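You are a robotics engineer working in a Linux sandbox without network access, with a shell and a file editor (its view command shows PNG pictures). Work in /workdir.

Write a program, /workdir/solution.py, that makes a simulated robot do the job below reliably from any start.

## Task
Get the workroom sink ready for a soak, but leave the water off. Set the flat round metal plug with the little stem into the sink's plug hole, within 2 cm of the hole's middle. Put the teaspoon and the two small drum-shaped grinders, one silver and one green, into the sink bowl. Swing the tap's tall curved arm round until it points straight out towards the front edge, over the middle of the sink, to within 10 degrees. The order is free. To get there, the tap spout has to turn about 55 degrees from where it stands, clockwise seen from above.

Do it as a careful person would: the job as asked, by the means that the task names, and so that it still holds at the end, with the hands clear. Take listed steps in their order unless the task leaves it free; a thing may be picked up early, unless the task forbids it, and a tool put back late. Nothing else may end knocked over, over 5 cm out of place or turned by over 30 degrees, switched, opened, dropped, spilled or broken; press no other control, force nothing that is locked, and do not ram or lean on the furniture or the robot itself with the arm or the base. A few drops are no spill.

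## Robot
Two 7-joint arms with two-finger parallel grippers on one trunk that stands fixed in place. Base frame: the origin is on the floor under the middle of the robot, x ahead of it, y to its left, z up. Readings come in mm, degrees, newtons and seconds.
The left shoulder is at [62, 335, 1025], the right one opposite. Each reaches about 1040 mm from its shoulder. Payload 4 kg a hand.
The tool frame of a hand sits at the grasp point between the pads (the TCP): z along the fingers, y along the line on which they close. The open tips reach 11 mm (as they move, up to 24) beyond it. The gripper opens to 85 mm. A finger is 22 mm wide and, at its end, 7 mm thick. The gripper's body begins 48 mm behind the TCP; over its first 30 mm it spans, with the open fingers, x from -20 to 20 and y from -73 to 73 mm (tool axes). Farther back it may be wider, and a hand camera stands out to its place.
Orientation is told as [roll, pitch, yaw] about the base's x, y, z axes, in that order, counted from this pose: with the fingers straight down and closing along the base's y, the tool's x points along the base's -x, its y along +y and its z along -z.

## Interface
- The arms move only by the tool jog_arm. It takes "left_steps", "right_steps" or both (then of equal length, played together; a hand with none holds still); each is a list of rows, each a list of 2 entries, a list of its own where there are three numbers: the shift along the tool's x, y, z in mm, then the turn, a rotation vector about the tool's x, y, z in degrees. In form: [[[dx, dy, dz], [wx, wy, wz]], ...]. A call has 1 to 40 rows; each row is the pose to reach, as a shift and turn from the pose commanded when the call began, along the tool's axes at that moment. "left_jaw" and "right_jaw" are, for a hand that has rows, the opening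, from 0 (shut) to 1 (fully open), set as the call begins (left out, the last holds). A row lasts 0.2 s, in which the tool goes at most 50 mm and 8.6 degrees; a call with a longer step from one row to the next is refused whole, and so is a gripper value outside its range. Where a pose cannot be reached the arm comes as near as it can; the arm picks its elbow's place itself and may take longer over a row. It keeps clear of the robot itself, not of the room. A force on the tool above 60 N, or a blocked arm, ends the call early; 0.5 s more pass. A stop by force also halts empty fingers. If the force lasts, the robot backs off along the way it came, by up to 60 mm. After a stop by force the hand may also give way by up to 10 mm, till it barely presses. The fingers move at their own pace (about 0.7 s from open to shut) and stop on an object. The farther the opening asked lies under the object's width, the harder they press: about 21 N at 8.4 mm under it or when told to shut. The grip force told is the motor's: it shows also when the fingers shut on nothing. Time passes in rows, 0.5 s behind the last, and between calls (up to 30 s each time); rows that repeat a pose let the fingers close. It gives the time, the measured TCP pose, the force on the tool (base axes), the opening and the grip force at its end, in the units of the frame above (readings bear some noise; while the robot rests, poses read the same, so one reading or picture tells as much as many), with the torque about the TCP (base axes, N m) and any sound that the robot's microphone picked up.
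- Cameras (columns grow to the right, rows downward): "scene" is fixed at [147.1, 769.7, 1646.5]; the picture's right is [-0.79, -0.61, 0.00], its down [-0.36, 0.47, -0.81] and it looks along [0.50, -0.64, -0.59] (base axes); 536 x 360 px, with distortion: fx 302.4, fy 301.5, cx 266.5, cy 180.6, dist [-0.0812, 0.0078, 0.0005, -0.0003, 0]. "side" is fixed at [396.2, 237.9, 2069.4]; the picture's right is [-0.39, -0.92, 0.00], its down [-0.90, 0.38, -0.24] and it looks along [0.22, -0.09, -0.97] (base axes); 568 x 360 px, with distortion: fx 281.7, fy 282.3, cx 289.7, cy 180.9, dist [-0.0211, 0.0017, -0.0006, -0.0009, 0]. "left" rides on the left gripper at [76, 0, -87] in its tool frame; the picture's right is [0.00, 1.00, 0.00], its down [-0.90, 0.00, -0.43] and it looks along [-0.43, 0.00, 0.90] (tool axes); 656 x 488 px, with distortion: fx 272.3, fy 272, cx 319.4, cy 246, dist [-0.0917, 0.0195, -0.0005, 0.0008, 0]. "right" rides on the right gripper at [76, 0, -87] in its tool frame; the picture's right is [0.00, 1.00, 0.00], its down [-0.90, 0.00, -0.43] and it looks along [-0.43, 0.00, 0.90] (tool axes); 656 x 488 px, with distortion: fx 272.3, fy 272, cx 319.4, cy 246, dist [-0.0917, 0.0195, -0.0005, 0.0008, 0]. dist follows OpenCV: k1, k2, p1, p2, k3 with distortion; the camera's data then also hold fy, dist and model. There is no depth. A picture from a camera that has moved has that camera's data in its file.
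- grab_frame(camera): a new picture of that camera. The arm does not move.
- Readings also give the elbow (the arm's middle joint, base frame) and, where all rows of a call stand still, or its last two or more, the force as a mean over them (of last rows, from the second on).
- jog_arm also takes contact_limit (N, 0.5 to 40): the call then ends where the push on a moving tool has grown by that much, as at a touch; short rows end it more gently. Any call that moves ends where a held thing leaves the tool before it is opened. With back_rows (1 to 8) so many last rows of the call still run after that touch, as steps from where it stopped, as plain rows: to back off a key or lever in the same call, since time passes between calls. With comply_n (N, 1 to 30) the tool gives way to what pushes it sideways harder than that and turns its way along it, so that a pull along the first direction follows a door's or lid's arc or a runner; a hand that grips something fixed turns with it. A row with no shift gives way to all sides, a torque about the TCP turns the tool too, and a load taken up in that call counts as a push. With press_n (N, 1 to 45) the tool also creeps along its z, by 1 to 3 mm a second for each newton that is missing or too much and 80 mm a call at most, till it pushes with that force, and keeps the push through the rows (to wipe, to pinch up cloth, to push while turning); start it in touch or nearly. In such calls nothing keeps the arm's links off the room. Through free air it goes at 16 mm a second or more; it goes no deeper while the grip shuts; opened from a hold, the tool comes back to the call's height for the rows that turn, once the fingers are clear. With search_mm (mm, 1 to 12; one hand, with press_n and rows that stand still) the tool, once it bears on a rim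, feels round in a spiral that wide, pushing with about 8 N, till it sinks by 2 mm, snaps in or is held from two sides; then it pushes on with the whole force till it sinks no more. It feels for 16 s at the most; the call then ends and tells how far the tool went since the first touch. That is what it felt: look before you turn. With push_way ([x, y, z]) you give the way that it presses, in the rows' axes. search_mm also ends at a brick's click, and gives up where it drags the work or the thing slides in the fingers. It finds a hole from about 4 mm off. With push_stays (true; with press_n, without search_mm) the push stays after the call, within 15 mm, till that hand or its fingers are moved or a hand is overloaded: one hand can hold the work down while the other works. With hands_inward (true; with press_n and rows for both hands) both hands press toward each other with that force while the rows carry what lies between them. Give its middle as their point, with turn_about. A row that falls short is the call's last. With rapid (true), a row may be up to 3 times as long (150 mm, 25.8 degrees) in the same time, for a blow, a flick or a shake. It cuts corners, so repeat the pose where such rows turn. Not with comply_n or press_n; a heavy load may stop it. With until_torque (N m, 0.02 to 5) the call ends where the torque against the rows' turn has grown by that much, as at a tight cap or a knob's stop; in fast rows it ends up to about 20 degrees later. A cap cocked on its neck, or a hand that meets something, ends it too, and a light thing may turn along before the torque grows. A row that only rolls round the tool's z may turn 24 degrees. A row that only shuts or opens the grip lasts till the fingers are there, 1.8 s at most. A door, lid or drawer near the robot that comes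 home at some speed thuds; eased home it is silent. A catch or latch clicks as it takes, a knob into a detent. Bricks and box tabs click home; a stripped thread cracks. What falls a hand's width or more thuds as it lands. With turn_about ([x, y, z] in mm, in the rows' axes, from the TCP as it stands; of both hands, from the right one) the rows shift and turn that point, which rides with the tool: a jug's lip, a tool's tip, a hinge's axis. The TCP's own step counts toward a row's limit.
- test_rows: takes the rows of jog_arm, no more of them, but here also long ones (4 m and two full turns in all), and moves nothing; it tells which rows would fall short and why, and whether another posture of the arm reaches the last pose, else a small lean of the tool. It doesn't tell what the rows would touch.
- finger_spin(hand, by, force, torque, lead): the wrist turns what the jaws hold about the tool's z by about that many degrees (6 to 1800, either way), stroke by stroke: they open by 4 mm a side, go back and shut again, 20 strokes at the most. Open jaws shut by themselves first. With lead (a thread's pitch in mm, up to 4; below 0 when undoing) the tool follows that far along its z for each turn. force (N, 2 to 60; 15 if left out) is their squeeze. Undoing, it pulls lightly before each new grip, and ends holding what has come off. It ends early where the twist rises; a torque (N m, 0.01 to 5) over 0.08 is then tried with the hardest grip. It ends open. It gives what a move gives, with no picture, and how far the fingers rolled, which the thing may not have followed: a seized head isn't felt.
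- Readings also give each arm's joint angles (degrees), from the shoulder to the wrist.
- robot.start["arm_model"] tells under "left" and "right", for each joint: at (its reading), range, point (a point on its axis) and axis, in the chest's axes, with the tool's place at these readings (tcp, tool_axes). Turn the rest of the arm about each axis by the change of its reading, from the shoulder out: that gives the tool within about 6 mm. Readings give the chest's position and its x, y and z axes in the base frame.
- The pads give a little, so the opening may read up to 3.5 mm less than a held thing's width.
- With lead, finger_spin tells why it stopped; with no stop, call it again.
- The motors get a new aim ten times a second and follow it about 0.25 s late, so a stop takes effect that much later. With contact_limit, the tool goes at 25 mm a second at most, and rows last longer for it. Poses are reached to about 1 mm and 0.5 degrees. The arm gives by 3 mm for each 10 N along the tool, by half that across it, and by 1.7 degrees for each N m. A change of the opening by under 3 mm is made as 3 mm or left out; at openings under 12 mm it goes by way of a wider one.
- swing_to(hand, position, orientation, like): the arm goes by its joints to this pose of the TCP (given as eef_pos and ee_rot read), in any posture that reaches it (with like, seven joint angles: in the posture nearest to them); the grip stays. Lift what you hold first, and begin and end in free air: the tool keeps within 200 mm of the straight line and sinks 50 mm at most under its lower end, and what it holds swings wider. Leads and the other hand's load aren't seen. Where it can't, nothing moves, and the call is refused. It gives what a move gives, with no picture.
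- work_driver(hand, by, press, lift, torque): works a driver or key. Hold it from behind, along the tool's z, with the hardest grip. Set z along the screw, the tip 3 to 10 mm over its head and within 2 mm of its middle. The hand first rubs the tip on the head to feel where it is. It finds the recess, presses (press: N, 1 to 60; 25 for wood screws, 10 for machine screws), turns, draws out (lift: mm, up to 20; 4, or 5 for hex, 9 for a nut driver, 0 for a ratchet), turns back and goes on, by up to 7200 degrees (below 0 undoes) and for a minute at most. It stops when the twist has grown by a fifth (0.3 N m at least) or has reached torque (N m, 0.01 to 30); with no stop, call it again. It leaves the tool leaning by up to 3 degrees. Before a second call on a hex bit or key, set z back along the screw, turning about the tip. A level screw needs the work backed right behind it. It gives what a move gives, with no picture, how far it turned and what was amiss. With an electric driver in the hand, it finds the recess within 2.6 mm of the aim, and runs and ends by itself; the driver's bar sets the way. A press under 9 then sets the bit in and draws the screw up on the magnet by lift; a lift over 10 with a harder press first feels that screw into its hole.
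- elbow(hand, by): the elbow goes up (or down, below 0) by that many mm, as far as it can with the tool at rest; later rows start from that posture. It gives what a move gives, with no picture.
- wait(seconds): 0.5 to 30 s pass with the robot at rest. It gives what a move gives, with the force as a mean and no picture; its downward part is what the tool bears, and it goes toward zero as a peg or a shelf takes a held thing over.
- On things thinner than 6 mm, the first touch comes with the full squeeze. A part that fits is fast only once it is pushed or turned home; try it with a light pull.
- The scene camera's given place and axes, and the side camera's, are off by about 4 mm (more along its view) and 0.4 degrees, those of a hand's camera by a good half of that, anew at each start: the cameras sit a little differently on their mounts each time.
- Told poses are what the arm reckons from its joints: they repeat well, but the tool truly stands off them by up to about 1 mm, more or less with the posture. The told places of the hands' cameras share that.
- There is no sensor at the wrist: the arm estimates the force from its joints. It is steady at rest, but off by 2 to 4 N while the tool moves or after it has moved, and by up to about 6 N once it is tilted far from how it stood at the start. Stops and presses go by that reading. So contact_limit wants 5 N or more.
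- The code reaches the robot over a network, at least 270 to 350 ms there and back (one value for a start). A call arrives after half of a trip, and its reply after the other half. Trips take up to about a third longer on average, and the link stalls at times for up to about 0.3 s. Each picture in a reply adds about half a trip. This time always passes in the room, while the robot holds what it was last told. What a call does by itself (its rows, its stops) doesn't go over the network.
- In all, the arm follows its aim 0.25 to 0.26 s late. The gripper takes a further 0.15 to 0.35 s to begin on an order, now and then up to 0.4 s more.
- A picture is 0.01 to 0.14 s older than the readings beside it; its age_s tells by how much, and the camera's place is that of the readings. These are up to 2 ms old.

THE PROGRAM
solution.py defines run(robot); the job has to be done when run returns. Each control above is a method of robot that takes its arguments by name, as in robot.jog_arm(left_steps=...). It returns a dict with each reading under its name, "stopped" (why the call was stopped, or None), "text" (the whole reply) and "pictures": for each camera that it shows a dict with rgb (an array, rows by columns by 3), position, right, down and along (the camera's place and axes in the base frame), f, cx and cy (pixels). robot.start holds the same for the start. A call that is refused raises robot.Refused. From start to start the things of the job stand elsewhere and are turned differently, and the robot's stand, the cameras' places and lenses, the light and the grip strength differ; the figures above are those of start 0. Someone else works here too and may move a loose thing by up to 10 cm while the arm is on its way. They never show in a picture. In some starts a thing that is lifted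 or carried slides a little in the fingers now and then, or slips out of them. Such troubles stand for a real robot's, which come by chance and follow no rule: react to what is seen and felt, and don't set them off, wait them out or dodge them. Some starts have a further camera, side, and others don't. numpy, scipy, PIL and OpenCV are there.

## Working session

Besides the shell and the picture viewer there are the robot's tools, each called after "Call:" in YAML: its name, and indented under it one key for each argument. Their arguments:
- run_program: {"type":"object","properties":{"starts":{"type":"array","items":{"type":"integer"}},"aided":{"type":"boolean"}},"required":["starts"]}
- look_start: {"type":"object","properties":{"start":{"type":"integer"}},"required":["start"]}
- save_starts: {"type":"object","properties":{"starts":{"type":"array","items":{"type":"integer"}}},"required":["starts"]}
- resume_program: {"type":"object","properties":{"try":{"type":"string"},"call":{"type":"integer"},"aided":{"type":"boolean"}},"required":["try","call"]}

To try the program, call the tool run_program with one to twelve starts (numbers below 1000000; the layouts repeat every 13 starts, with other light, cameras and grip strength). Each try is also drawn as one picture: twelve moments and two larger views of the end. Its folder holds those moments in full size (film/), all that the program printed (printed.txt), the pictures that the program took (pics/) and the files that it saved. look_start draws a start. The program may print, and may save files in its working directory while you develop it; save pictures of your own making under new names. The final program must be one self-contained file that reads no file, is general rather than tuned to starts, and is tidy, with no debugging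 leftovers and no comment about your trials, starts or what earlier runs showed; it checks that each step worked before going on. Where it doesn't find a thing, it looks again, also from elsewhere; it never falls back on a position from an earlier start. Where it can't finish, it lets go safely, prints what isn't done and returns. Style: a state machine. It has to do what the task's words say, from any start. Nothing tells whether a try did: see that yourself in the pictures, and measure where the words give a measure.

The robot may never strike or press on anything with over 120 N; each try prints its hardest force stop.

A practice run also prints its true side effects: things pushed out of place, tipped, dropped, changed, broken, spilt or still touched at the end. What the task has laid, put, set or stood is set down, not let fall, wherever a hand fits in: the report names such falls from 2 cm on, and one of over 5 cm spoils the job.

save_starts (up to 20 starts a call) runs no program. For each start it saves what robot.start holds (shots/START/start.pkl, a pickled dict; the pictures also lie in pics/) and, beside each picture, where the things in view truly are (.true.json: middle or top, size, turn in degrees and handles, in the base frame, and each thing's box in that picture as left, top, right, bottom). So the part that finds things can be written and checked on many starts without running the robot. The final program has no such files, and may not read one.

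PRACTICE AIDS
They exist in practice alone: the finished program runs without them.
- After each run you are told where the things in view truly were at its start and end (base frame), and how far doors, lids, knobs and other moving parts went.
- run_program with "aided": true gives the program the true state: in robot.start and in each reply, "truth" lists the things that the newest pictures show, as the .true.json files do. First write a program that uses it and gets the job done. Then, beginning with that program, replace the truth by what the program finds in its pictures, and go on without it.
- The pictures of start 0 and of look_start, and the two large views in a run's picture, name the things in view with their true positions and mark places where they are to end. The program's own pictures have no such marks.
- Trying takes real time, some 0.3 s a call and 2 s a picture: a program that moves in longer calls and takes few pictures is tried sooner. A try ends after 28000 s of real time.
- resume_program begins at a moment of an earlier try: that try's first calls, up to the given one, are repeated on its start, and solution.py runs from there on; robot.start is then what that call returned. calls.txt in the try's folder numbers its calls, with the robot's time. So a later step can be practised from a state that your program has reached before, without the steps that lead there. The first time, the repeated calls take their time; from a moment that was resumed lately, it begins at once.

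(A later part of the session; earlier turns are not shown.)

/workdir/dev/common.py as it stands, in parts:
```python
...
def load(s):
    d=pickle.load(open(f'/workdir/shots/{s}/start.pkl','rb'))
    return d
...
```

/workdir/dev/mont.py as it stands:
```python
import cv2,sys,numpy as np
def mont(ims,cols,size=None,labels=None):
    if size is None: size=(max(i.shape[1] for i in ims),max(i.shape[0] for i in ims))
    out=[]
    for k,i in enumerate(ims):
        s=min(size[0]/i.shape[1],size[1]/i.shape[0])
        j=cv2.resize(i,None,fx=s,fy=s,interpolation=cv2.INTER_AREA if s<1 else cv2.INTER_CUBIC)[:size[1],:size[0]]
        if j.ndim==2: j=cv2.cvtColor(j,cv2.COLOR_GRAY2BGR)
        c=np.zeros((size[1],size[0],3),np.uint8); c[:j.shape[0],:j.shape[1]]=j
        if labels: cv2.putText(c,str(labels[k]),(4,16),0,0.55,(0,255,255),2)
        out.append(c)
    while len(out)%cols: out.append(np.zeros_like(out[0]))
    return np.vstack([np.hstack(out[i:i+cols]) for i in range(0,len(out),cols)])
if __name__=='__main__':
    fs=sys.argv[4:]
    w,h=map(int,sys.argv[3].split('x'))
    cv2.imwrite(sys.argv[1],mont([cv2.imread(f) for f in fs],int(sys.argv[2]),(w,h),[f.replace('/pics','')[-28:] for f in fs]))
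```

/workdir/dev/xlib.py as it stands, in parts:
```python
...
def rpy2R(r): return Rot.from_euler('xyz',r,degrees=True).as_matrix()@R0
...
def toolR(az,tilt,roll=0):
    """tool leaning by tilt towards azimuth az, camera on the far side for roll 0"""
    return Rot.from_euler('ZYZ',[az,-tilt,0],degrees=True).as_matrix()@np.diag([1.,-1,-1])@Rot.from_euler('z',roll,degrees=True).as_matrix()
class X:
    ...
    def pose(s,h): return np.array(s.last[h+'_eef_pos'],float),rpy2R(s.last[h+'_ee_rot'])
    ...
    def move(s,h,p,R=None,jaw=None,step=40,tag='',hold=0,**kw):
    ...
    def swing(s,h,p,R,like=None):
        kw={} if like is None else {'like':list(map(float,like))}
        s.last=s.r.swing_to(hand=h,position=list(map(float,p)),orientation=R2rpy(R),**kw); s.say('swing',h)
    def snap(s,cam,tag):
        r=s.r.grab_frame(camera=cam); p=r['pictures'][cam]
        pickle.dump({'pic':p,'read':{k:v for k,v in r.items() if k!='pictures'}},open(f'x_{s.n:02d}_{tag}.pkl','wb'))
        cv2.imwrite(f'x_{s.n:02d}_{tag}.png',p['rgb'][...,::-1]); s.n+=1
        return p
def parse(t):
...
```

View /tmp/m1.png

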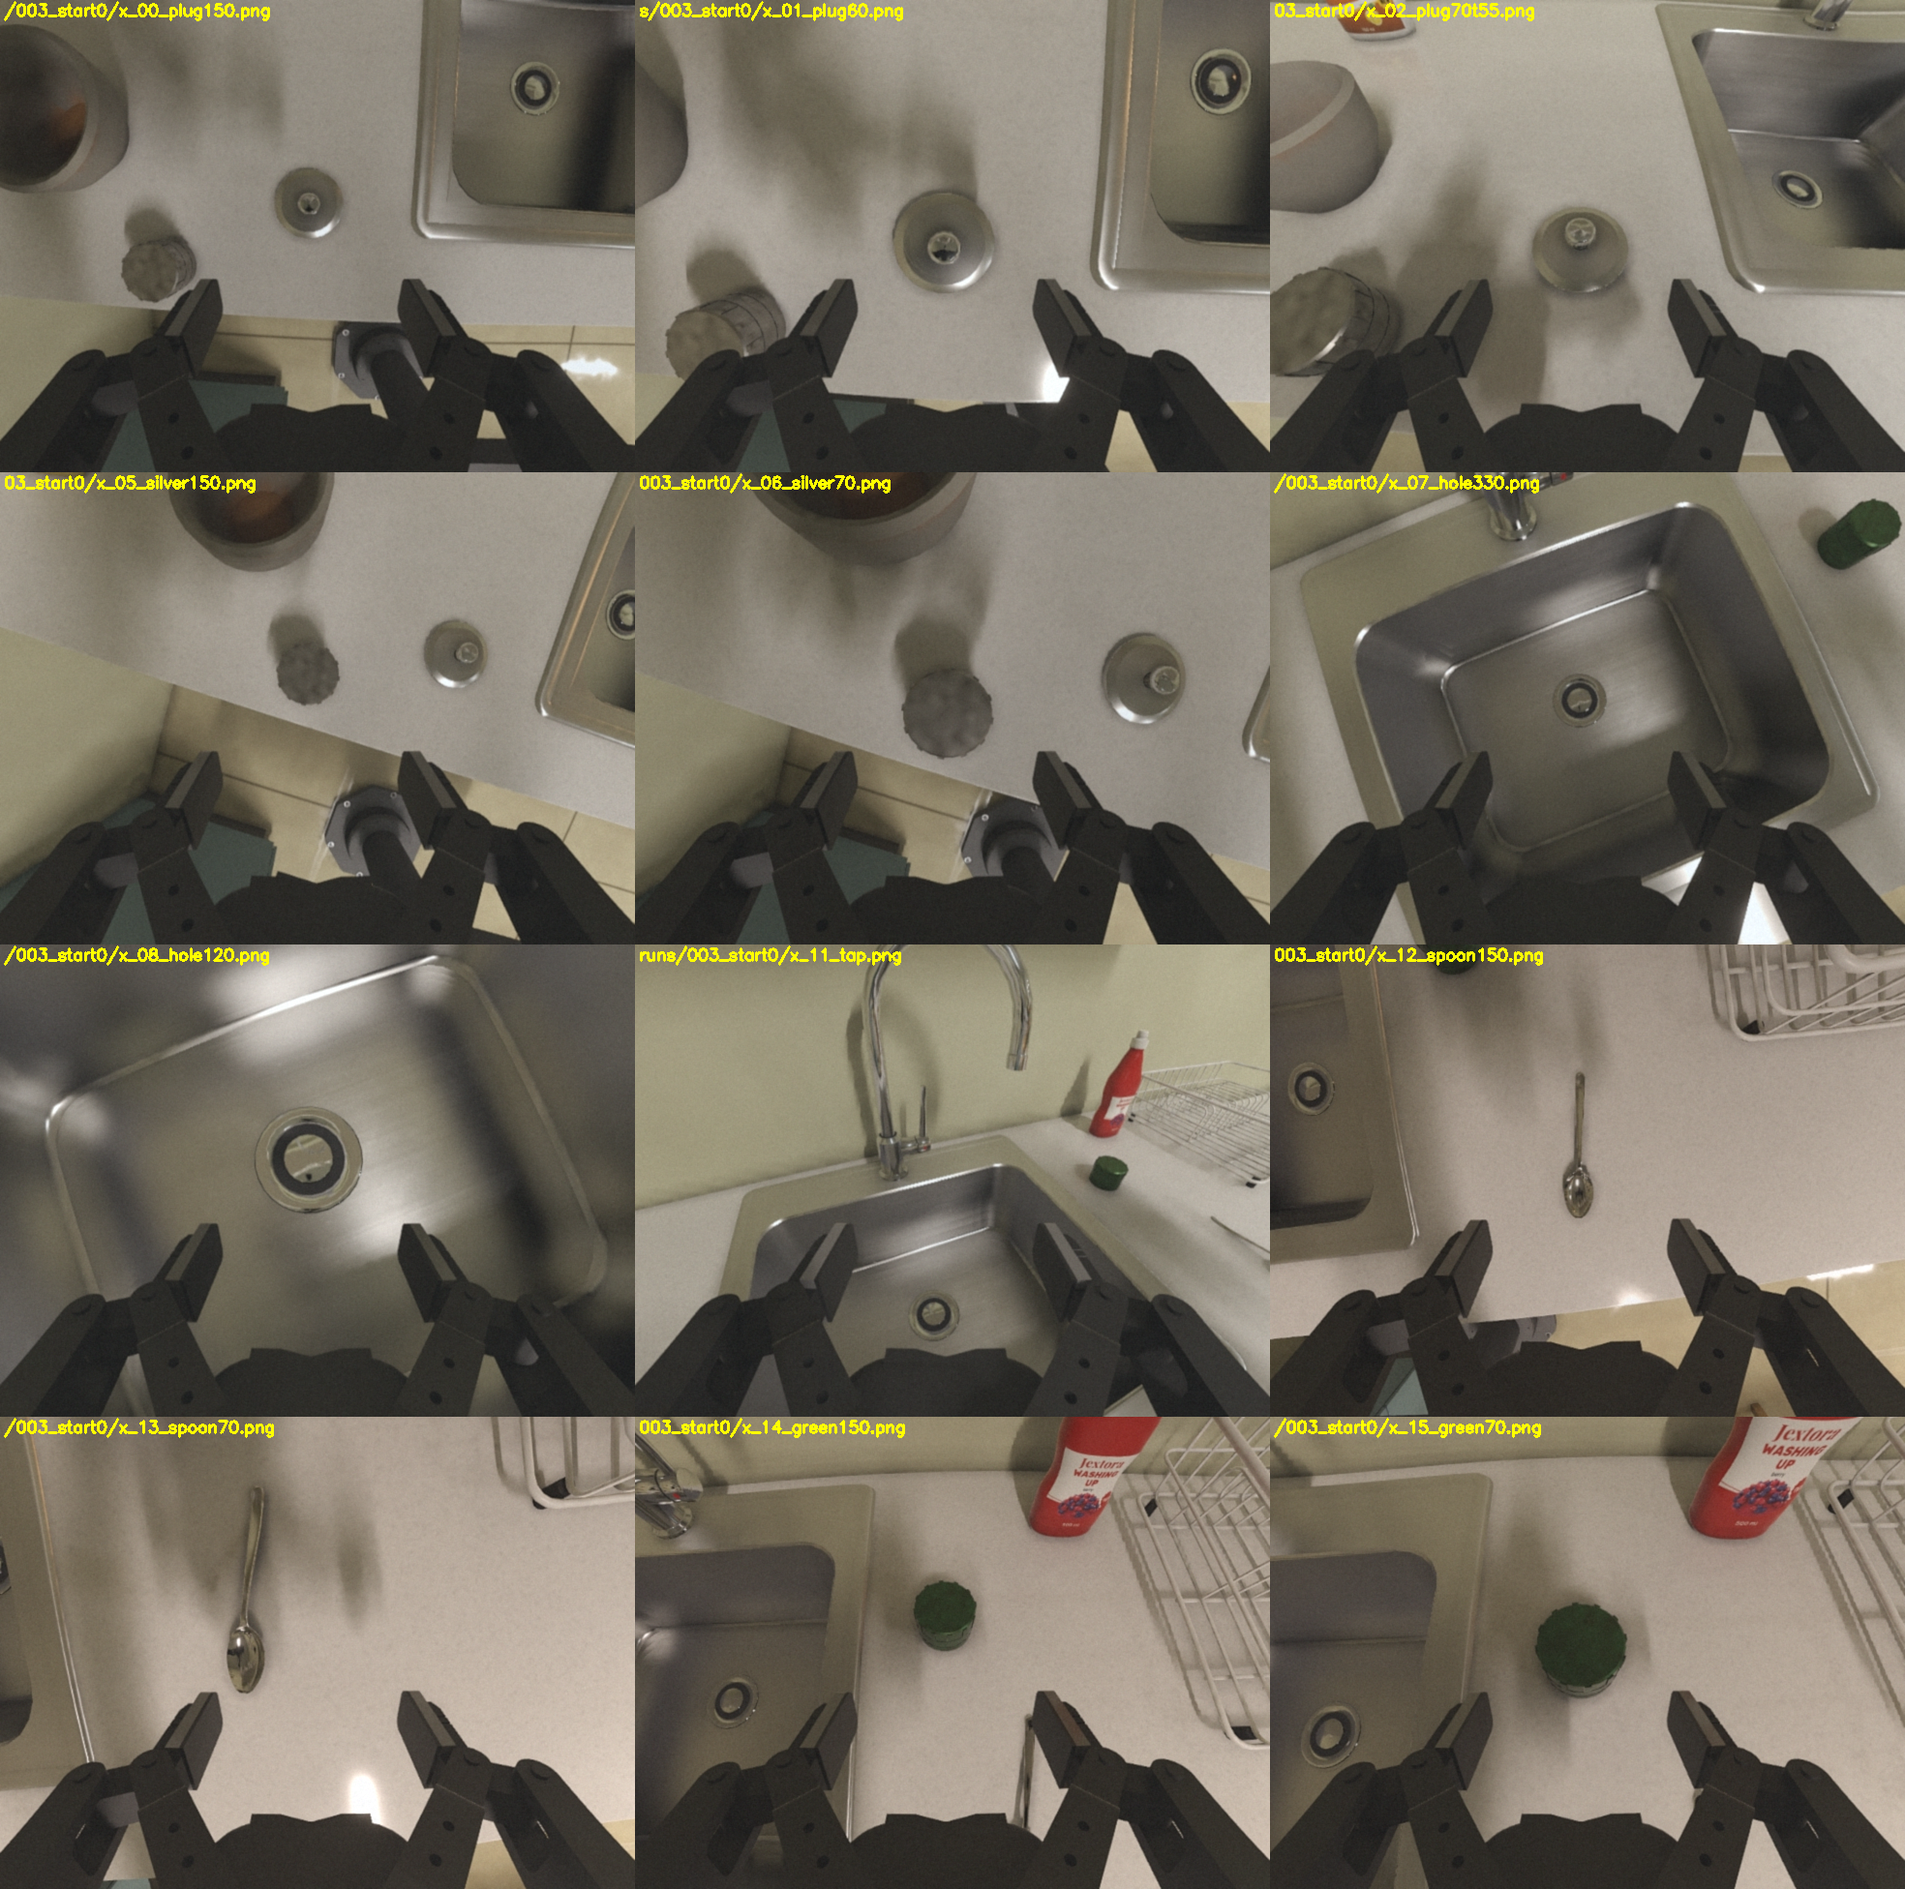

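View /tmp/m2.png

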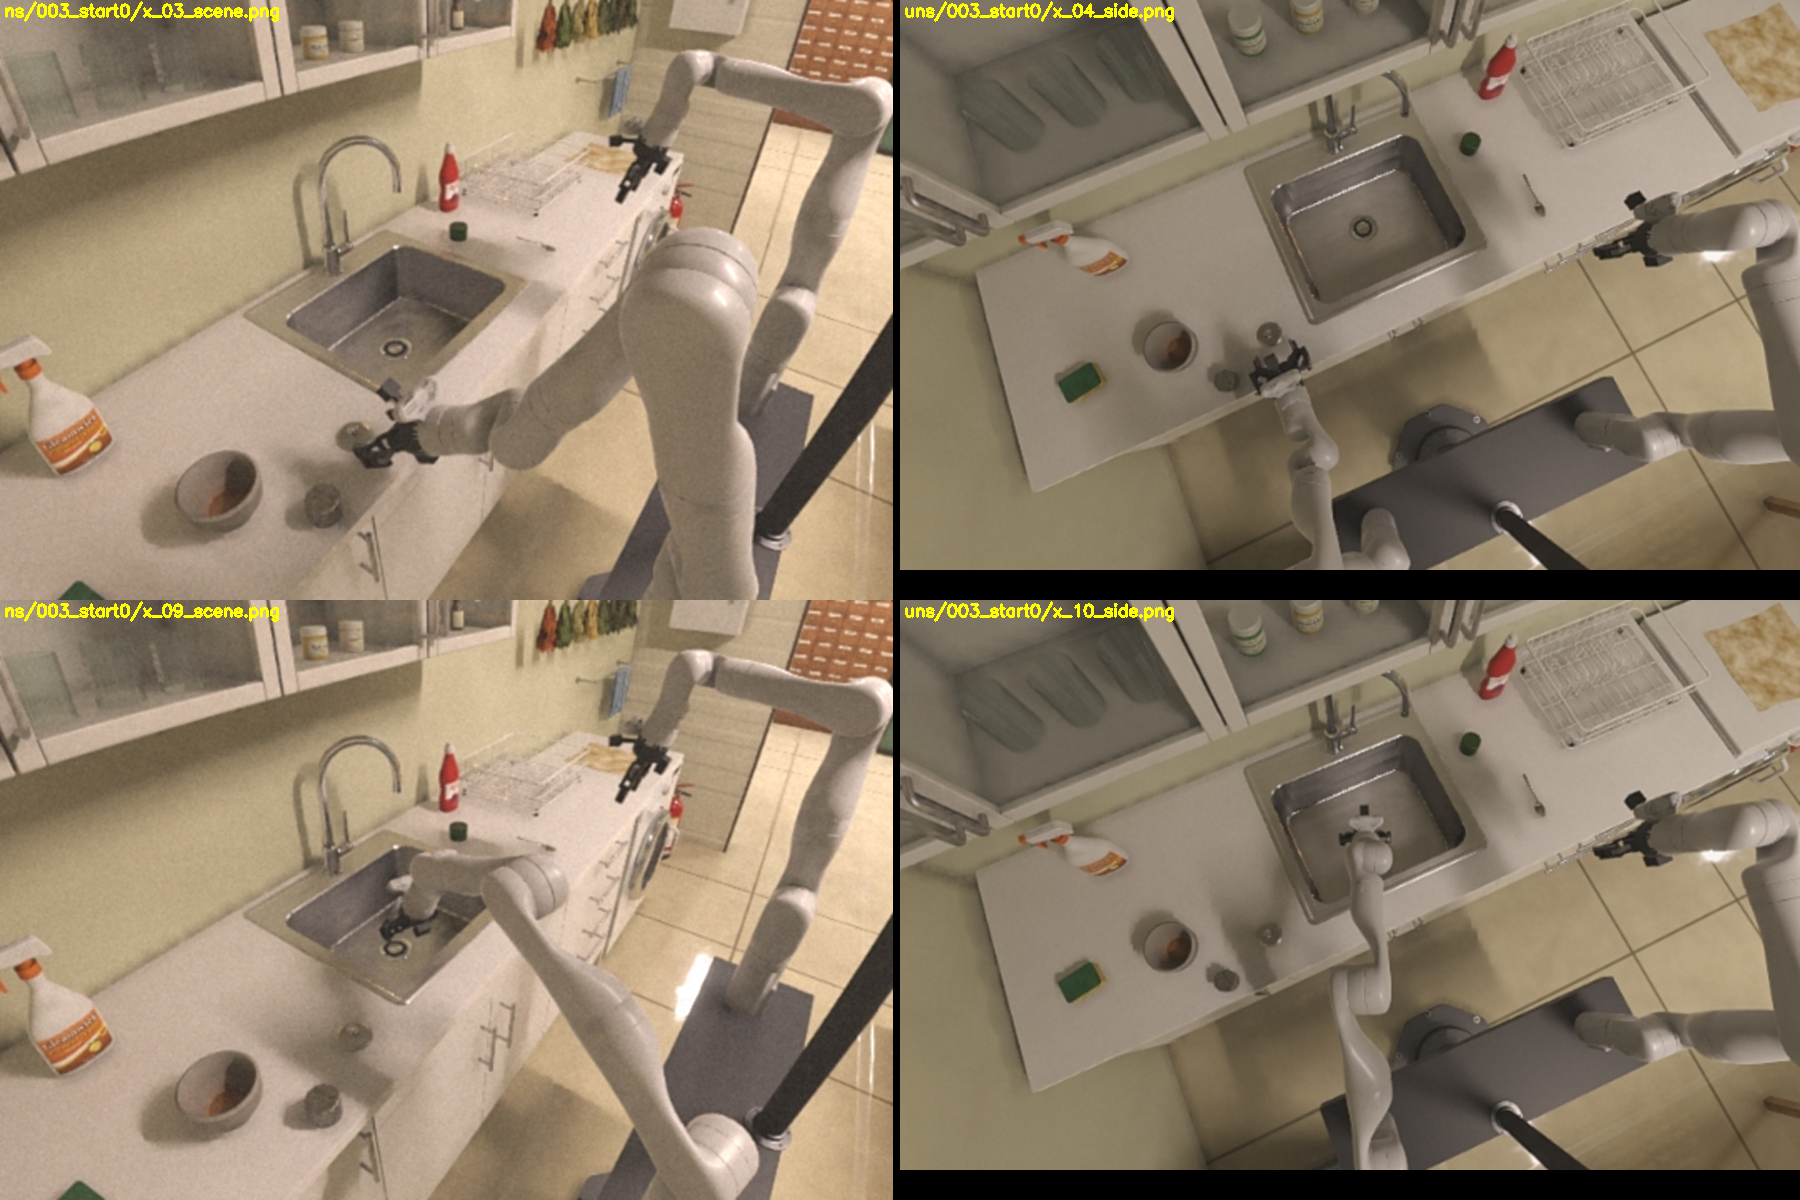

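```bash
cd /workdir; cat > dev/x2.py <<'E'
def tr(x,keys):
    t=x.r.grab_frame(camera='side')['truth'] if False else x.last.get('truth',[])
    for o in t:
        if any(k in o['name'] for k in keys): print('    T',o['name'],o.get('centre'),o.get('tilt'),o.get('foot_top_z'),o.get('now'))
def run(robot):
    x=X(robot)
    T=parse(robot.start['truth'])
    P=np.array(T['plug']['centre'],float); P[2]=932
    x.swing('right',[480,-400,1150],toolR(0,15))
    x.swing('left',[480,380,1150],toolR(0,15))
    R=toolR(5,35)
    x.move('left',P-R[:,2]*60,R,jaw=0.5); x.snap('left','plug60'); tr(x,['plug'])
    x.move('left',P+[0,0,-15],R,contact_limit=8,tag='touch'); print(x.last['text'].split('\n')[0]); x.snap('left','touch'); tr(x,['plug'])
    p,_=x.pose('left')
    x.move('left',p+[0,0,8],R)
    x.move('left',p+[0,0,8],R,jaw=0,hold=5); x.snap('left','grip'); tr(x,['plug'])
    x.move('left',p+[0,0,100],R); x.snap('left','lift'); tr(x,['plug'])
    # side view of the left hand by the right camera
    x.move('left',[600,150,1100],toolR(0,35)); tr(x,['plug'])
    x.swing('right',[570,-120,1130],toolR(90,110)); x.snap('right','lside')
    x.move('right',[600,20,1040],toolR(90,110)); x.snap('right','plugside')
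    x.move('right',[570,-120,1130],toolR(90,110))
    x.move('left',[600,150,1100],toolR(0,35,90)); x.snap('right','lfront')
    x.move('left',[600,150,1100],toolR(0,35))
    x.swing('right',[480,-400,1150],toolR(0,15))
    H=np.array(T['hole']['top']); R=toolR(-20,35)
    x.move('left',H+[-70,25,260],R); x.snap('left','hole260')
    x.move('left',H+[0,0,50],R); x.snap('left','hole50'); tr(x,['plug'])
    x.move('left',H+[0,0,0],R,contact_limit=6,tag='set'); print(x.last['text'].split('\n')[0]); x.snap('left','set'); tr(x,['plug'])
    p,_=x.pose('left')
    x.move('left',p,R,jaw=0.5,hold=4); tr(x,['plug'])
    x.move('left',p-R[:,2]*80,R); x.snap('left','done'); tr(x,['plug'])
    x.move('left',H+[-70,25,260],R); x.snap('left','done260')
    x.move('left',[600,300,1100],toolR(0,20))
    # tap: pinch the tip and follow the arc
    pv=np.array(T['tap']['pivot']); a0=np.radians(1.9+180)
    tip=lambda d,z=1125: np.array([pv[0]+190*np.cos(a0+np.radians(d)),pv[1]+190*np.sin(a0+np.radians(d)),z])
    R=toolR(35,75)
    x.move('right',tip(55)-R[:,2]*120,R); x.snap('right','tap120')
    x.move('right',tip(55),R); x.snap('right','tap0')
    x.move('right',tip(55),R,jaw=0,hold=5); x.snap('right','tapgrip'); tr(x,['tap'])
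    for d in (45,35,25,15,5,0,-5):
        R=toolR(35-(55-d)*0.5,75)
        x.move('right',tip(d),R,step=10,tag=str(d)); print(x.last['right_wrist_torque']); tr(x,['tap'])
    x.move('right',x.pose('right')[0],None,jaw=1,hold=5)
    x.move('right',tip(0)-R[:,2]*120,R); x.snap('right','tapdone'); tr(x,['tap'])
E
cat dev/xlib.py dev/x2.py > solution.py
```

```text
(no output)
```

Call:
run_program:
  starts: [0]
  aided: true

```text
start 0: the program crashed; ended at 30 s after 13 calls; force stops 0; side effects: work sink sink drain1 plug is still touched; picture: runs/004_start0/film.png
truly, at the start (base frame, mm): plug middle [633.0, 401.0, 923.0], turned 149.0 degrees; kitchen sink plug hole top [872.0, 36.0, 740.0], turned -88.0 degrees; used sticky grinder middle [560.0, 537.0, 931.0], turned 71.0 degrees; sink bowl inside top [842.0, 35.0, 740.0], turned -88.0 degrees; used sticky grinder middle [921.0, -316.0, 931.0], turned -172.0 degrees; teaspoon middle [715.0, -418.0, 917.0], turned 173.0 degrees; tap spout middle [1034.0, -23.0, 1182.0], turned to 55.0 degrees (shut 0.0, open 60.0)
truly, at the end (base frame, mm): plug middle [613.0, 150.0, 1073.0], turned 145.0 degrees; kitchen sink plug hole top [872.0, 36.0, 740.0], turned -88.0 degrees; used sticky grinder middle [560.0, 537.0, 931.0], turned 71.0 degrees; sink bowl inside top [842.0, 35.0, 740.0], turned -88.0 degrees; used sticky grinder middle [921.0, -316.0, 931.0], turned -172.0 degrees; teaspoon middle [715.0, -418.0, 917.0], turned 173.0 degrees; tap spout middle [1034.0, -23.0, 1182.0], turned to 55.0 degrees (shut 0.0, open 60.0)
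truly, parts that move: tap spout turns from 0 (shut) to 60 (open) degrees: 55 at the start, 55 to 55 on the way, 55 at the end
ne
move touch want [633. 401. 917.] t 21.3 stop stopped in row 2 (left hand): the force on the tool changed by as much as was asked; the commanded pose now lies on the row's line, as far along as the tool got pos [621.6, 399.3, 941.7] rot [0.1, 35.2, -174.9] q [-7.4, 22.6, 1.1, 111.5, -12.6, 10.9, 14.8] el [220.1, 355.9, 1413.0] F [-1.1, 0.4, 1.1] w 42.2 0.0 []
clock: 21.3
    T plug [636.0, 402.0, 923.0] 0 [910.0, 937.0] None
    T kitchen sink plug hole None None None None
move  want [621.6 399.3 949.7] t 22.8 stop None pos [620.7, 400.0, 948.7] rot [-0.3, 35.0, -175.1] q [-6.0, 21.8, 2.8, 110.9, -11.9, 12.6, 14.0] el [214.9, 351.8, 1414.9] F [0.8, 0.6, -0.6] w 42.2 0.2 []
move  want [621.6 399.3 949.7] t 24.8 stop None pos [622.5, 399.1, 950.0] rot [0.3, 35.0, -174.8] q [-7.0, 21.9, 1.7, 110.5, -12.4, 13.0, 14.5] el [215.1, 354.0, 1415.1] F [0.8, -0.5, 0.8] w 20.1 20.8 []
    T plug [637.0, 400.0, 924.0] 0 [910.0, 937.0] None
    T kitchen sink plug hole None None None None
move  want [ 621.6  399.3 1041.7] t 26.7 stop None pos [620.9, 399.4, 1041.2] rot [-0.1, 34.7, -175.0] q [-2.4, 14.4, 7.2, 101.4, -7.7, 29.8, 9.3] el [165.3, 340.2, 1432.0] F [1.1, 1.7, -0.5] w 20.1 20.9 []
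    T plug [635.0, 401.0, 1015.0] 0 [1001.0, 1028.0] None
    T kitchen sink plug hole None None None None
move  want [ 600  150 1100] t 29.4 stop None pos [598.6, 149.5, 1099.7] rot [-0.1, 35.2, 179.8] q [33.1, 13.5, 8.6, 91.5, 17.8, 44.1, -34.5] el [146.0, 280.1, 1434.0] F [0.1, 0.3, -1.3] w 20.1 20.9 []
    T plug [613.0, 149.0, 1073.0] 0 [1059.0, 1087.0] None
    T kitchen sink plug hole None None None None
Traceback (most recent call last):
  File "solution.py", line 66, in run
    x.swing('right',[570,-120,1130],toolR(90,110)); x.snap('right','lside')
    ~~~~~~~^^^^^^^^^^^^^^^^^^^^^^^^^^^^^^^^^^^^^^^
  File "solution.py", line 28, in swing
    s.last=s.r.swing_to(hand=h,position=list(map(float,p)),orientation=R2rpy(R),**kw); s.say('swing',h)
           ~~~~~~~~~~~~^^^^^^^^^^^^^^^^^^^^^^^^^^^^^^^^^^^^^^^^^^^^^^^^^^^^^^^^^^^^^^
Refused: it found no way there; nothing moved
```

```bash
cd /workdir; cat > dev/kin.py <<'E'
import numpy as np
from scipy.spatial.transform import Rotation as Rot
class Kin:
    def __init__(self, start, hand):
        m = start["arm_model"][hand]
        A = np.array(start["chest axes"], float).T
        o = np.array(start["chest position"], float)
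        self.at = np.radians(m["at"]); self.range = np.radians(m["range"])
        self.points = np.array(m["point"]) @ A.T + o
        self.axes = np.array(m["axis"]) @ A.T
        self.axes /= np.linalg.norm(self.axes, axis=1, keepdims=True)
        self.tcp = A @ m["tcp"] + o
        self.tool = A @ np.array(m["tool_axes"]).T
        self.K = np.array([np.cross(np.eye(3), a) for a in self.axes])
    def forward(self, q):
        n = len(q); R = np.broadcast_to(np.eye(3), (n, 3, 3)); t = np.zeros((n, 3))
        pts, axs = [], []
        for i in range(7):
            p = R @ self.points[i] + t
            pts.append(p); axs.append(R @ self.axes[i])
            d = (q[:, i] - self.at[i])[:, None, None]
            R = R @ (np.eye(3) + np.sin(d) * self.K[i] + (1 - np.cos(d)) * (self.K[i] @ self.K[i]))
            t = p - R @ self.points[i]
        return R @ self.tcp + t, R @ self.tool, np.stack(pts, 1), np.stack(axs, 1)
E
cat > dev/t1.py <<'E'
from common import *
from kin import *
from xlib import *
import glob
d=load(0)
for h in ('left','right'):
    k=Kin(d,h)
    p,R,pts,ax=k.forward(np.zeros((1,7)))
    print(h,p.round(1),R.round(2),pts.round(1),ax.round(2),sep='\n')
    for f in sorted(glob.glob('../runs/003_start0/x_*.pkl'))[::3]:
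        r=pickle.load(open(f,'rb'))['read']
        p,R,pts,ax=k.forward(np.radians([r[h+'_joint angles']]))
        print((p[0]-r[h+'_eef_pos']).round(1),np.degrees(Rot.from_matrix(R[0].T@rpy2R(r[h+'_ee_rot'])).magnitude()).round(2),(pts[0,3]-r[h+'_elbow']).round(1))
E
cd dev; python3 t1.py; cd ..; python3 - <<'E'
import cv2,sys
sys.path.insert(0,'dev')
from mont import mont
import glob
fs=sorted(glob.glob('runs/004_start0/x_*.png'))+['runs/003_start0/x_02_plug70t55.png','runs/003_start0/x_08_hole120.png']
cv2.imwrite('/tmp/m1.png',mont([cv2.imread(f)[140:380,200:440] for f in fs],3,(480,480),[f[-14:] for f in fs]))
E
```

```text
left
[[  60.2  328.5 2069.5]]
[[[-1. -0. -0.]
  [ 0. -1.  0.]
  [-0.  0.  1.]]]
[[[  60.3  329.9  896.5]
  [  60.2  335.2 1024.9]
  [  60.2  341.7 1235.3]
  [  60.3  335.3 1445.7]
  [  60.3  328.9 1654.1]
  [  60.2  328.7 1760. ]
  [  60.2  328.5 1927.5]]]
[[[ 0.  0. -1.]
  [ 0.  1.  0.]
  [ 0.  0.  1.]
  [ 0.  1.  0.]
  [-0. -0.  1.]
  [ 0.  1.  0.]
  [-0.  0.  1.]]]Traceback (most recent call last):
  File "/workdir/dev/t1.py", line 12, in <module>
    p,R,pts,ax=k.forward(np.radians([r[h+'_joint angles']]))
                                     ~^^^^^^^^^^^^^^^^^^^
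KeyError: 'left_joint angles'
```

View /tmp/m1.png

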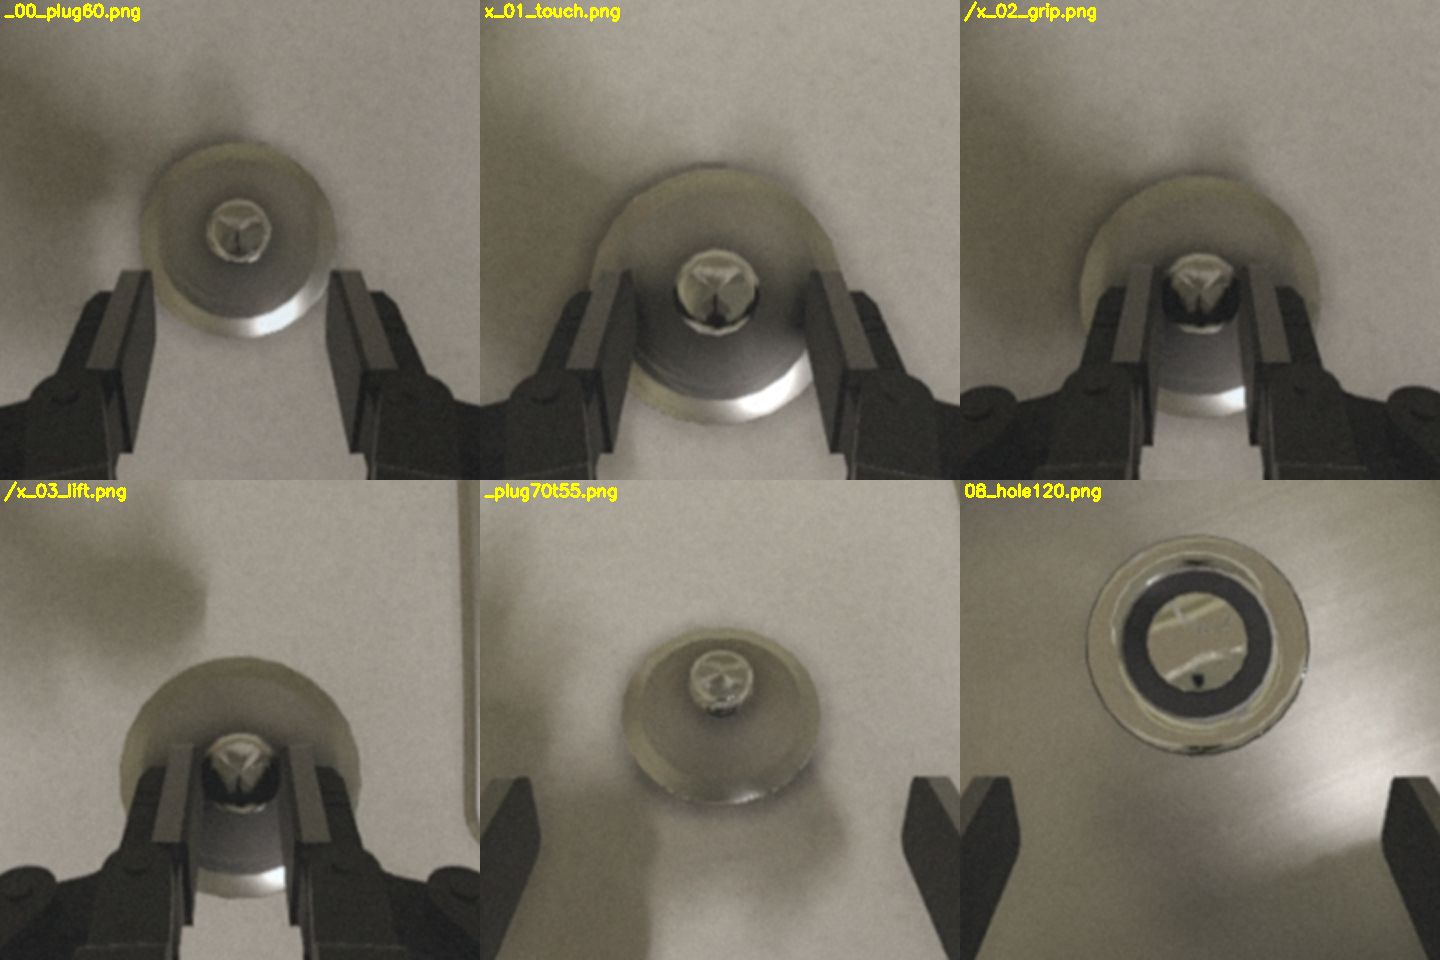

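```bash
cd /workdir; cat >> dev/kin.py <<'E'
    def guess(self, p, R):
        """Elbow-up joint angles that nearly give the poses"""
        raise NotImplementedError
    def solve(self, p, R, q, steps=25):
        q = np.array(q, float)
        for _ in range(steps):
            tp, tR, pts, ax = self.forward(q)
            e = np.hstack([(p - tp) / 300, Rot.from_matrix(R @ tR.transpose(0, 2, 1)).as_rotvec()])
            J = np.concatenate([np.cross(ax, tp[:, None] - pts) / 300, ax], 2).transpose(0, 2, 1)
            JT = J.transpose(0, 2, 1)
            G = J @ JT + 1e-3 * np.eye(6)
            bias = np.zeros_like(q); bias[:, 2] = -0.3 * q[:, 2]
            dq = bias + (JT @ np.linalg.solve(G, (e - (J @ bias[..., None])[..., 0])[..., None]))[..., 0]
            dq *= np.minimum(1, 0.4 / np.abs(dq).max(1, keepdims=True).clip(1e-9))
            q = np.clip(q + dq, self.range[:, 0], self.range[:, 1])
        tp, tR, pts, ax = self.forward(q)
        err = np.linalg.norm(p - tp, axis=1) + 300 * Rot.from_matrix(R @ tR.transpose(0, 2, 1)).magnitude()
        return q, err
E
cat > dev/t1.py <<'E'
from common import *
from kin import *
from xlib import *
import glob,re,time
d=load(0)
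K={h:Kin(d,h) for h in ('left','right')}
p,R,pts,ax=K['right'].forward(np.zeros((1,7)));print(p.round(1),R.round(2),pts.round(1),ax.round(2),sep='\n')
for l in open('../runs/003_start0/printed.txt'):
    m=re.search(r'pos (\[.*?\]) rot (\[.*?\]) q (\[.*?\]) el (\[.*?\])',l)
    if not m: continue
    p0,r0,q0,e0=[np.array(eval(g)) for g in m.groups()]
    h='left' if e0[1]>0 else 'right'
    p,R,pts,ax=K[h].forward(np.radians([q0]))
    q,e=K[h].solve(p0[None],rpy2R(r0)[None],np.radians([[0,30,0,70,0,50,0]]))
    print(h,(p[0]-p0).round(1),np.degrees(Rot.from_matrix(R[0].T@rpy2R(r0)).magnitude()).round(2),q0,np.degrees(q[0]).round(),e.round(1))
for h,p,R in [('right',[570,-120,1130],toolR(90,110)),('right',[570,-120,1180],toolR(90,80)),('right',[600,0,1100],toolR(80,85)),('right',[750,-120,1180],toolR(80,80)),('right',[750,20,1080],toolR(80,80)),('left',[780,170,1150],toolR(-10,35))]:
    q,e=K[h].solve(np.array([p]),R[None],np.radians([[0,30,0,70,0,50,0]]),60);print(np.degrees(q[0]).round(),e.round(1))
E
cd dev; python3 t1.py
```

```text
[[  60.1 -328.7 2069.4]]
[[[-1. -0.  0.]
  [ 0. -1. -0.]
  [ 0. -0.  1.]]]
[[[  60.1 -330.1  896.5]
  [  60.1 -335.5 1024.9]
  [  60.1 -341.9 1235.3]
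  [  60.2 -335.5 1445.6]
  [  60.2 -329.2 1654.1]
  [  60.2 -329.  1759.9]
  [  60.1 -328.8 1927.4]]]
[[[ 0.  0.  1.]
  [ 0.  1.  0.]
  [-0.  0. -1.]
  [ 0.  1.  0.]
  [-0.  0. -1.]
  [ 0.  1.  0.]
  [-0.  0. -1.]]]
right [-0.1 -0.2  0.1] 0.07 [-3.3  4.1  9.3 85.2 -3.8 76.1 13.2] [-12.   4.   0.  85.  -3.  76.  12.] [0.]
left [ 0.2  0.2 -0.1] 0.04 [ 3.2  3.7 12.8 85.6 -3.2 76.1  9.8] [-9.  4.  0. 85. -2. 76.  9.] [0.]
left [ 0.4 -0.8  0.5] 0.13 [-2.9 15.9  6.8 87.7 -4.  56.7  5.7] [-8. 16.  0. 88. -1. 57.  3.] [0.]
left [ 0.2 -0.4 -0.4] 0.13 [-3.7 23.7  6.  92.8 -5.6 43.8  7.1] [-8. 24.  0. 93. -2. 43.  4.] [0.]
left [0.8 0.4 0.9] 0.2 [-30.8  20.9 -26.1 135.8  -8.1 -30.6  15.2] [-10.  18.  -1. 137.   8. -30.  -4.] [0.]
left [ 0.8  0.  -0. ] 0.1 [-26.7  11.1  -3.8  92.9  -0.5  56.1   3.4] [-24.  11.   0.  93.  -2.  56.   4.] [0.]
left [-0.1 -0.2  0.3] 0.05 [-26.4  17.9  -3.4  97.9  -0.3  44.3   3.5] [-24.  18.   0.  98.  -2.  44.   5.] [0.]
left [-0.1 -0.4  0.2] 0.09 [-26.    9.3  -3.2  91.3  -0.1  59.4   3. ] [-23.   9.   0.  91.  -1.  59.   4.] [0.]
left [ 0.1 -0.4  0.2] 0.03 [ 16.3  51.5 -13.7  30.   12.4  69.4  -3.3] [20. 51. -0. 31. -0. 69.  0.] [0.]
left [ 0.2 -0.2  0.1] 0.03 [ 15.8  59.9 -10.4  54.6  14.1  36.3  -7.8] [20. 59. -1. 55.  1. 36. -0.] [0.]
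left [-0.1 -0.  -0.1] 0.05 [ 16.6  50.6 -12.1  31.9  11.   68.1  -3.1] [20. 50. -0. 32. -0. 68.  0.] [0.]
left [ 0.4 -0.2 -0.7] 0.11 [ 36.8  27.6  20.4 102.6   8.7 -24.1 -16.7] [ 23.  27.   1. 102.  -6. -24.   4.] [0.]
left [-0.1  0.1 -0.6] 0.12 [-0.8 17.4 -6.5 79.8  4.  63.  -6.3] [ 4. 17.  0. 80.  1. 63. -4.] [0.]
right [0.5 0.5 0.8] 0.04 [-3.  27.5  9.6 71.4 -7.4 61.8  7.7] [-9. 28.  0. 71. -2. 61.  4.] [0.]
right [-0.  -1.   0.1] 0.06 [-3.8 33.6  8.5 75.5 -8.5 51.4  9.2] [-9. 34.  0. 75. -2. 51.  5.] [0.]
right [-0.1  0.5 -0.7] 0.09 [ 5.9 35.2  7.7 76.1 -8.  24.2  4.7] [ 2. 35.  0. 76.  3. 24. -3.] [0.]
right [ 0.2 -0.6  0.3] 0.14 [ 4.4 45.7  6.5 66.6 -8.9 22.9  5. ] [ 1. 46.  0. 66.  1. 23. -2.] [0.]
right [0.4 0.2 1.2] 0.12 [ 6.2 28.8  7.7 80.4 -7.2 25.9  4.3] [ 2. 29.  0. 80.  2. 26. -3.] [0.]
[ -9.  53.  -0.  92. -95. 111. 142.] [0.]
[-11.  34.  -0.  82. -76.  95. 118.] [0.]
[  3.  39.  -0.  96. -96.  77. 136.] [0.]
[ -8.  52.  -0.  47. -80.  87.  99.] [0.]
[  4.  56.  -0.  57. -86.  73. 112.] [0.]
[13. 36. -0. 47.  2. 62. -4.] [0.]
```

```bash
cd /workdir; python3 - <<'E'
s=open('dev/x2.py').read()
a=s.index("    x.move('left',P+[0,0,-15]"); b=s.index("    H=np.array")
s=s[:a]+'''    g=P+[0,0,-2]-R[:,2]*15
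    x.move('left',g,R); tr(x,['plug'])
    x.move('left',g,R,jaw=0,hold=5); x.snap('left','grip'); tr(x,['plug'])
    x.move('left',g+[0,0,100],R); tr(x,['plug'])
    x.move('left',[760,170,1080],toolR(0,35)); tr(x,['plug']); x.snap('left','held')
    x.move('right',[660,-120,1130],toolR(85,95)); x.snap('right','lside')
    x.move('right',[765,70,1030],toolR(88,105)); x.snap('right','plugside')
    x.move('right',[660,-120,1130],toolR(85,95))
    x.move('left',[700,170,1080],toolR(0,0,90)); x.snap('right','lfront'); x.snap('left','held2')
    x.move('left',[700,170,1080],toolR(0,0,0)); x.snap('right','lside2')
    x.move('left',[760,170,1080],toolR(0,35))
    x.move('right',[480,-400,1150],toolR(0,15))
'''+s[b:]
s=s.replace("H+[0,0,50]","H+[-8,3,70]").replace("H+[0,0,0]","H+[-8,3,0]")
open('dev/x2.py','w').write(s)
E
cat dev/xlib.py dev/x2.py > solution.py
```

```text
(no output)
```

Call:
run_program:
  starts: [0]
  aided: true

```text
start 0: the program ran to its end; ended at 94 s after 50 calls; force stops 0; side effects: none; picture: runs/005_start0/film.png
truly, at the start (base frame, mm): plug middle [633.0, 401.0, 923.0], turned 149.0 degrees; kitchen sink plug hole top [872.0, 36.0, 740.0], turned -88.0 degrees; used sticky grinder middle [560.0, 537.0, 931.0], turned 71.0 degrees; sink bowl inside top [842.0, 35.0, 740.0], turned -88.0 degrees; used sticky grinder middle [921.0, -316.0, 931.0], turned -172.0 degrees; teaspoon middle [715.0, -418.0, 917.0], turned 173.0 degrees; tap spout middle [1034.0, -23.0, 1182.0], turned to 55.0 degrees (shut 0.0, open 60.0)
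truly, at the end (base frame, mm): plug middle [871.0, 36.0, 754.0], turned 124.0 degrees; kitchen sink plug hole top [872.0, 36.0, 740.0], turned -88.0 degrees; used sticky grinder middle [560.0, 537.0, 931.0], turned 71.0 degrees; sink bowl inside top [842.0, 35.0, 740.0], turned -88.0 degrees; used sticky grinder middle [921.0, -316.0, 931.0], turned -172.0 degrees; teaspoon middle [715.0, -418.0, 917.0], turned 173.0 degrees; tap spout middle [999.0, 48.0, 1182.0], turned to -5.7 degrees (shut 0.0, open 60.0); tap lever middle [1079.0, -17.0, 982.0], turned to -0.0 degrees (shut 0.0, open 40.0); granite mortar middle [686.0, 630.0, 946.0], turned 92.0 degrees; sealed balm jar middle [981.0, -11.0, 1494.0], turned -88.0 degrees; sealed balm jar middle [977.0, 89.0, 1494.0], turned -88.0 degrees; sealed balm jar middle [974.0, 189.0, 1494.0], turned -88.0 degrees
truly, parts that move: tap spout turns from 0 (shut) to 60 (open) degrees: 55 at the start, -5.7 to 55 on the way, -5.7 at the end; tap lever turns from 0 (shut) to 40 (open) degrees: -0 at the start, -0 to -0 on the way, -0 at the end
ot [-0.2, 75.1, -154.9] q [-1.8, 52.1, -33.8, 60.6, -49.5, -3.1, 75.8] el [389.0, -347.0, 1286.1] F [-1.1, -2.1, -3.5] w 22.4 20.9 []
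[0.42, -0.38, 0.17]
    T tap spout [1014.0, -3.0, 1182.0] None None 34.4
    T tap lever [1079.0, -17.0, 982.0] None None -0.0
move 25 want [ 907.6  -43.  1125. ] t 83.2 stop None pos [907.9, -44.1, 1125.3] rot [-0.1, 74.7, -160.3] q [3.6, 49.9, -32.0, 64.0, -57.2, -13.5, 78.5] el [379.0, -316.0, 1298.2] F [-0.1, -0.7, -2.5] w 22.4 20.9 []
[0.45, -0.14, -0.17]
    T tap spout [1007.0, 7.0, 1182.0] None None 25.2
    T tap lever [1079.0, -17.0, 982.0] None None -0.0
move 15 want [ 895.2  -12.2 1125. ] t 84.9 stop None pos [895.2, -13.0, 1125.2] rot [0.0, 75.3, -165.1] q [10.0, 49.7, -30.1, 64.3, -60.6, -22.8, 77.6] el [374.9, -281.0, 1300.2] F [-0.1, -2.4, -1.0] w 22.4 20.9 []
[0.37, -0.14, -0.11]
    T tap spout [1002.0, 20.0, 1182.0] None None 15.0
    T tap lever [1079.0, -17.0, 982.0] None None -0.0
move 5 want [ 888.4   20.2 1125. ] t 86.5 stop None pos [888.1, 20.7, 1124.9] rot [-0.1, 74.9, -170.2] q [17.4, 51.3, -27.7, 59.5, -70.5, -30.9, 83.8] el [373.1, -238.2, 1290.0] F [-1.2, -2.3, -2.1] w 22.4 20.7 []
[0.34, -0.43, -0.14]
    T tap spout [999.0, 34.0, 1182.0] None None 4.6
    T tap lever [1079.0, -17.0, 982.0] None None -0.0
move 0 want [ 887.1   36.7 1125. ] t 87.7 stop None pos [886.6, 36.3, 1125.1] rot [0.0, 74.9, -172.3] q [20.5, 52.8, -27.4, 56.1, -73.6, -34.7, 86.3] el [374.0, -219.1, 1282.0] F [-0.8, -1.8, -0.1] w 22.4 21.1 []
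[0.3, -0.22, -0.12]
    T tap spout [999.0, 40.0, 1182.0] None None -0.2
    T tap lever [1079.0, -17.0, 982.0] None None -0.0
move -5 want [ 887.3   53.3 1125. ] t 89.0 stop None pos [887.2, 54.3, 1125.2] rot [0.0, 74.9, -174.9] q [24.0, 55.2, -27.2, 50.7, -76.9, -39.1, 89.7] el [376.9, -194.8, 1267.0] F [0.6, -1.8, -1.0] w 22.4 20.9 []
[0.27, -0.32, 0.06]
    T tap spout [999.0, 48.0, 1182.0] None None -5.6
    T tap lever [1079.0, -17.0, 982.0] None None -0.0
move  want [ 887.2   54.3 1125.2] t 92.0 stop None pos [887.5, 53.9, 1124.4] rot [0.6, 75.2, -174.2] q [24.0, 55.2, -26.9, 51.1, -76.2, -38.9, 89.0] el [377.0, -196.0, 1267.0] F [-2.4, -0.4, -5.2] w 85.1 0.0 []
move  want [ 771.6   26.6 1156.1] t 93.8 stop None pos [771.3, 25.6, 1155.8] rot [-0.5, 75.0, -175.5] q [23.5, 38.3, -26.6, 78.8, -70.8, -44.9, 72.1] el [300.1, -232.9, 1357.0] F [-0.9, -0.9, -2.6] w 84.8 0.0 []
    T tap spout [999.0, 48.0, 1182.0] None None -5.7
    T tap lever [1079.0, -17.0, 982.0] None None -0.0
```

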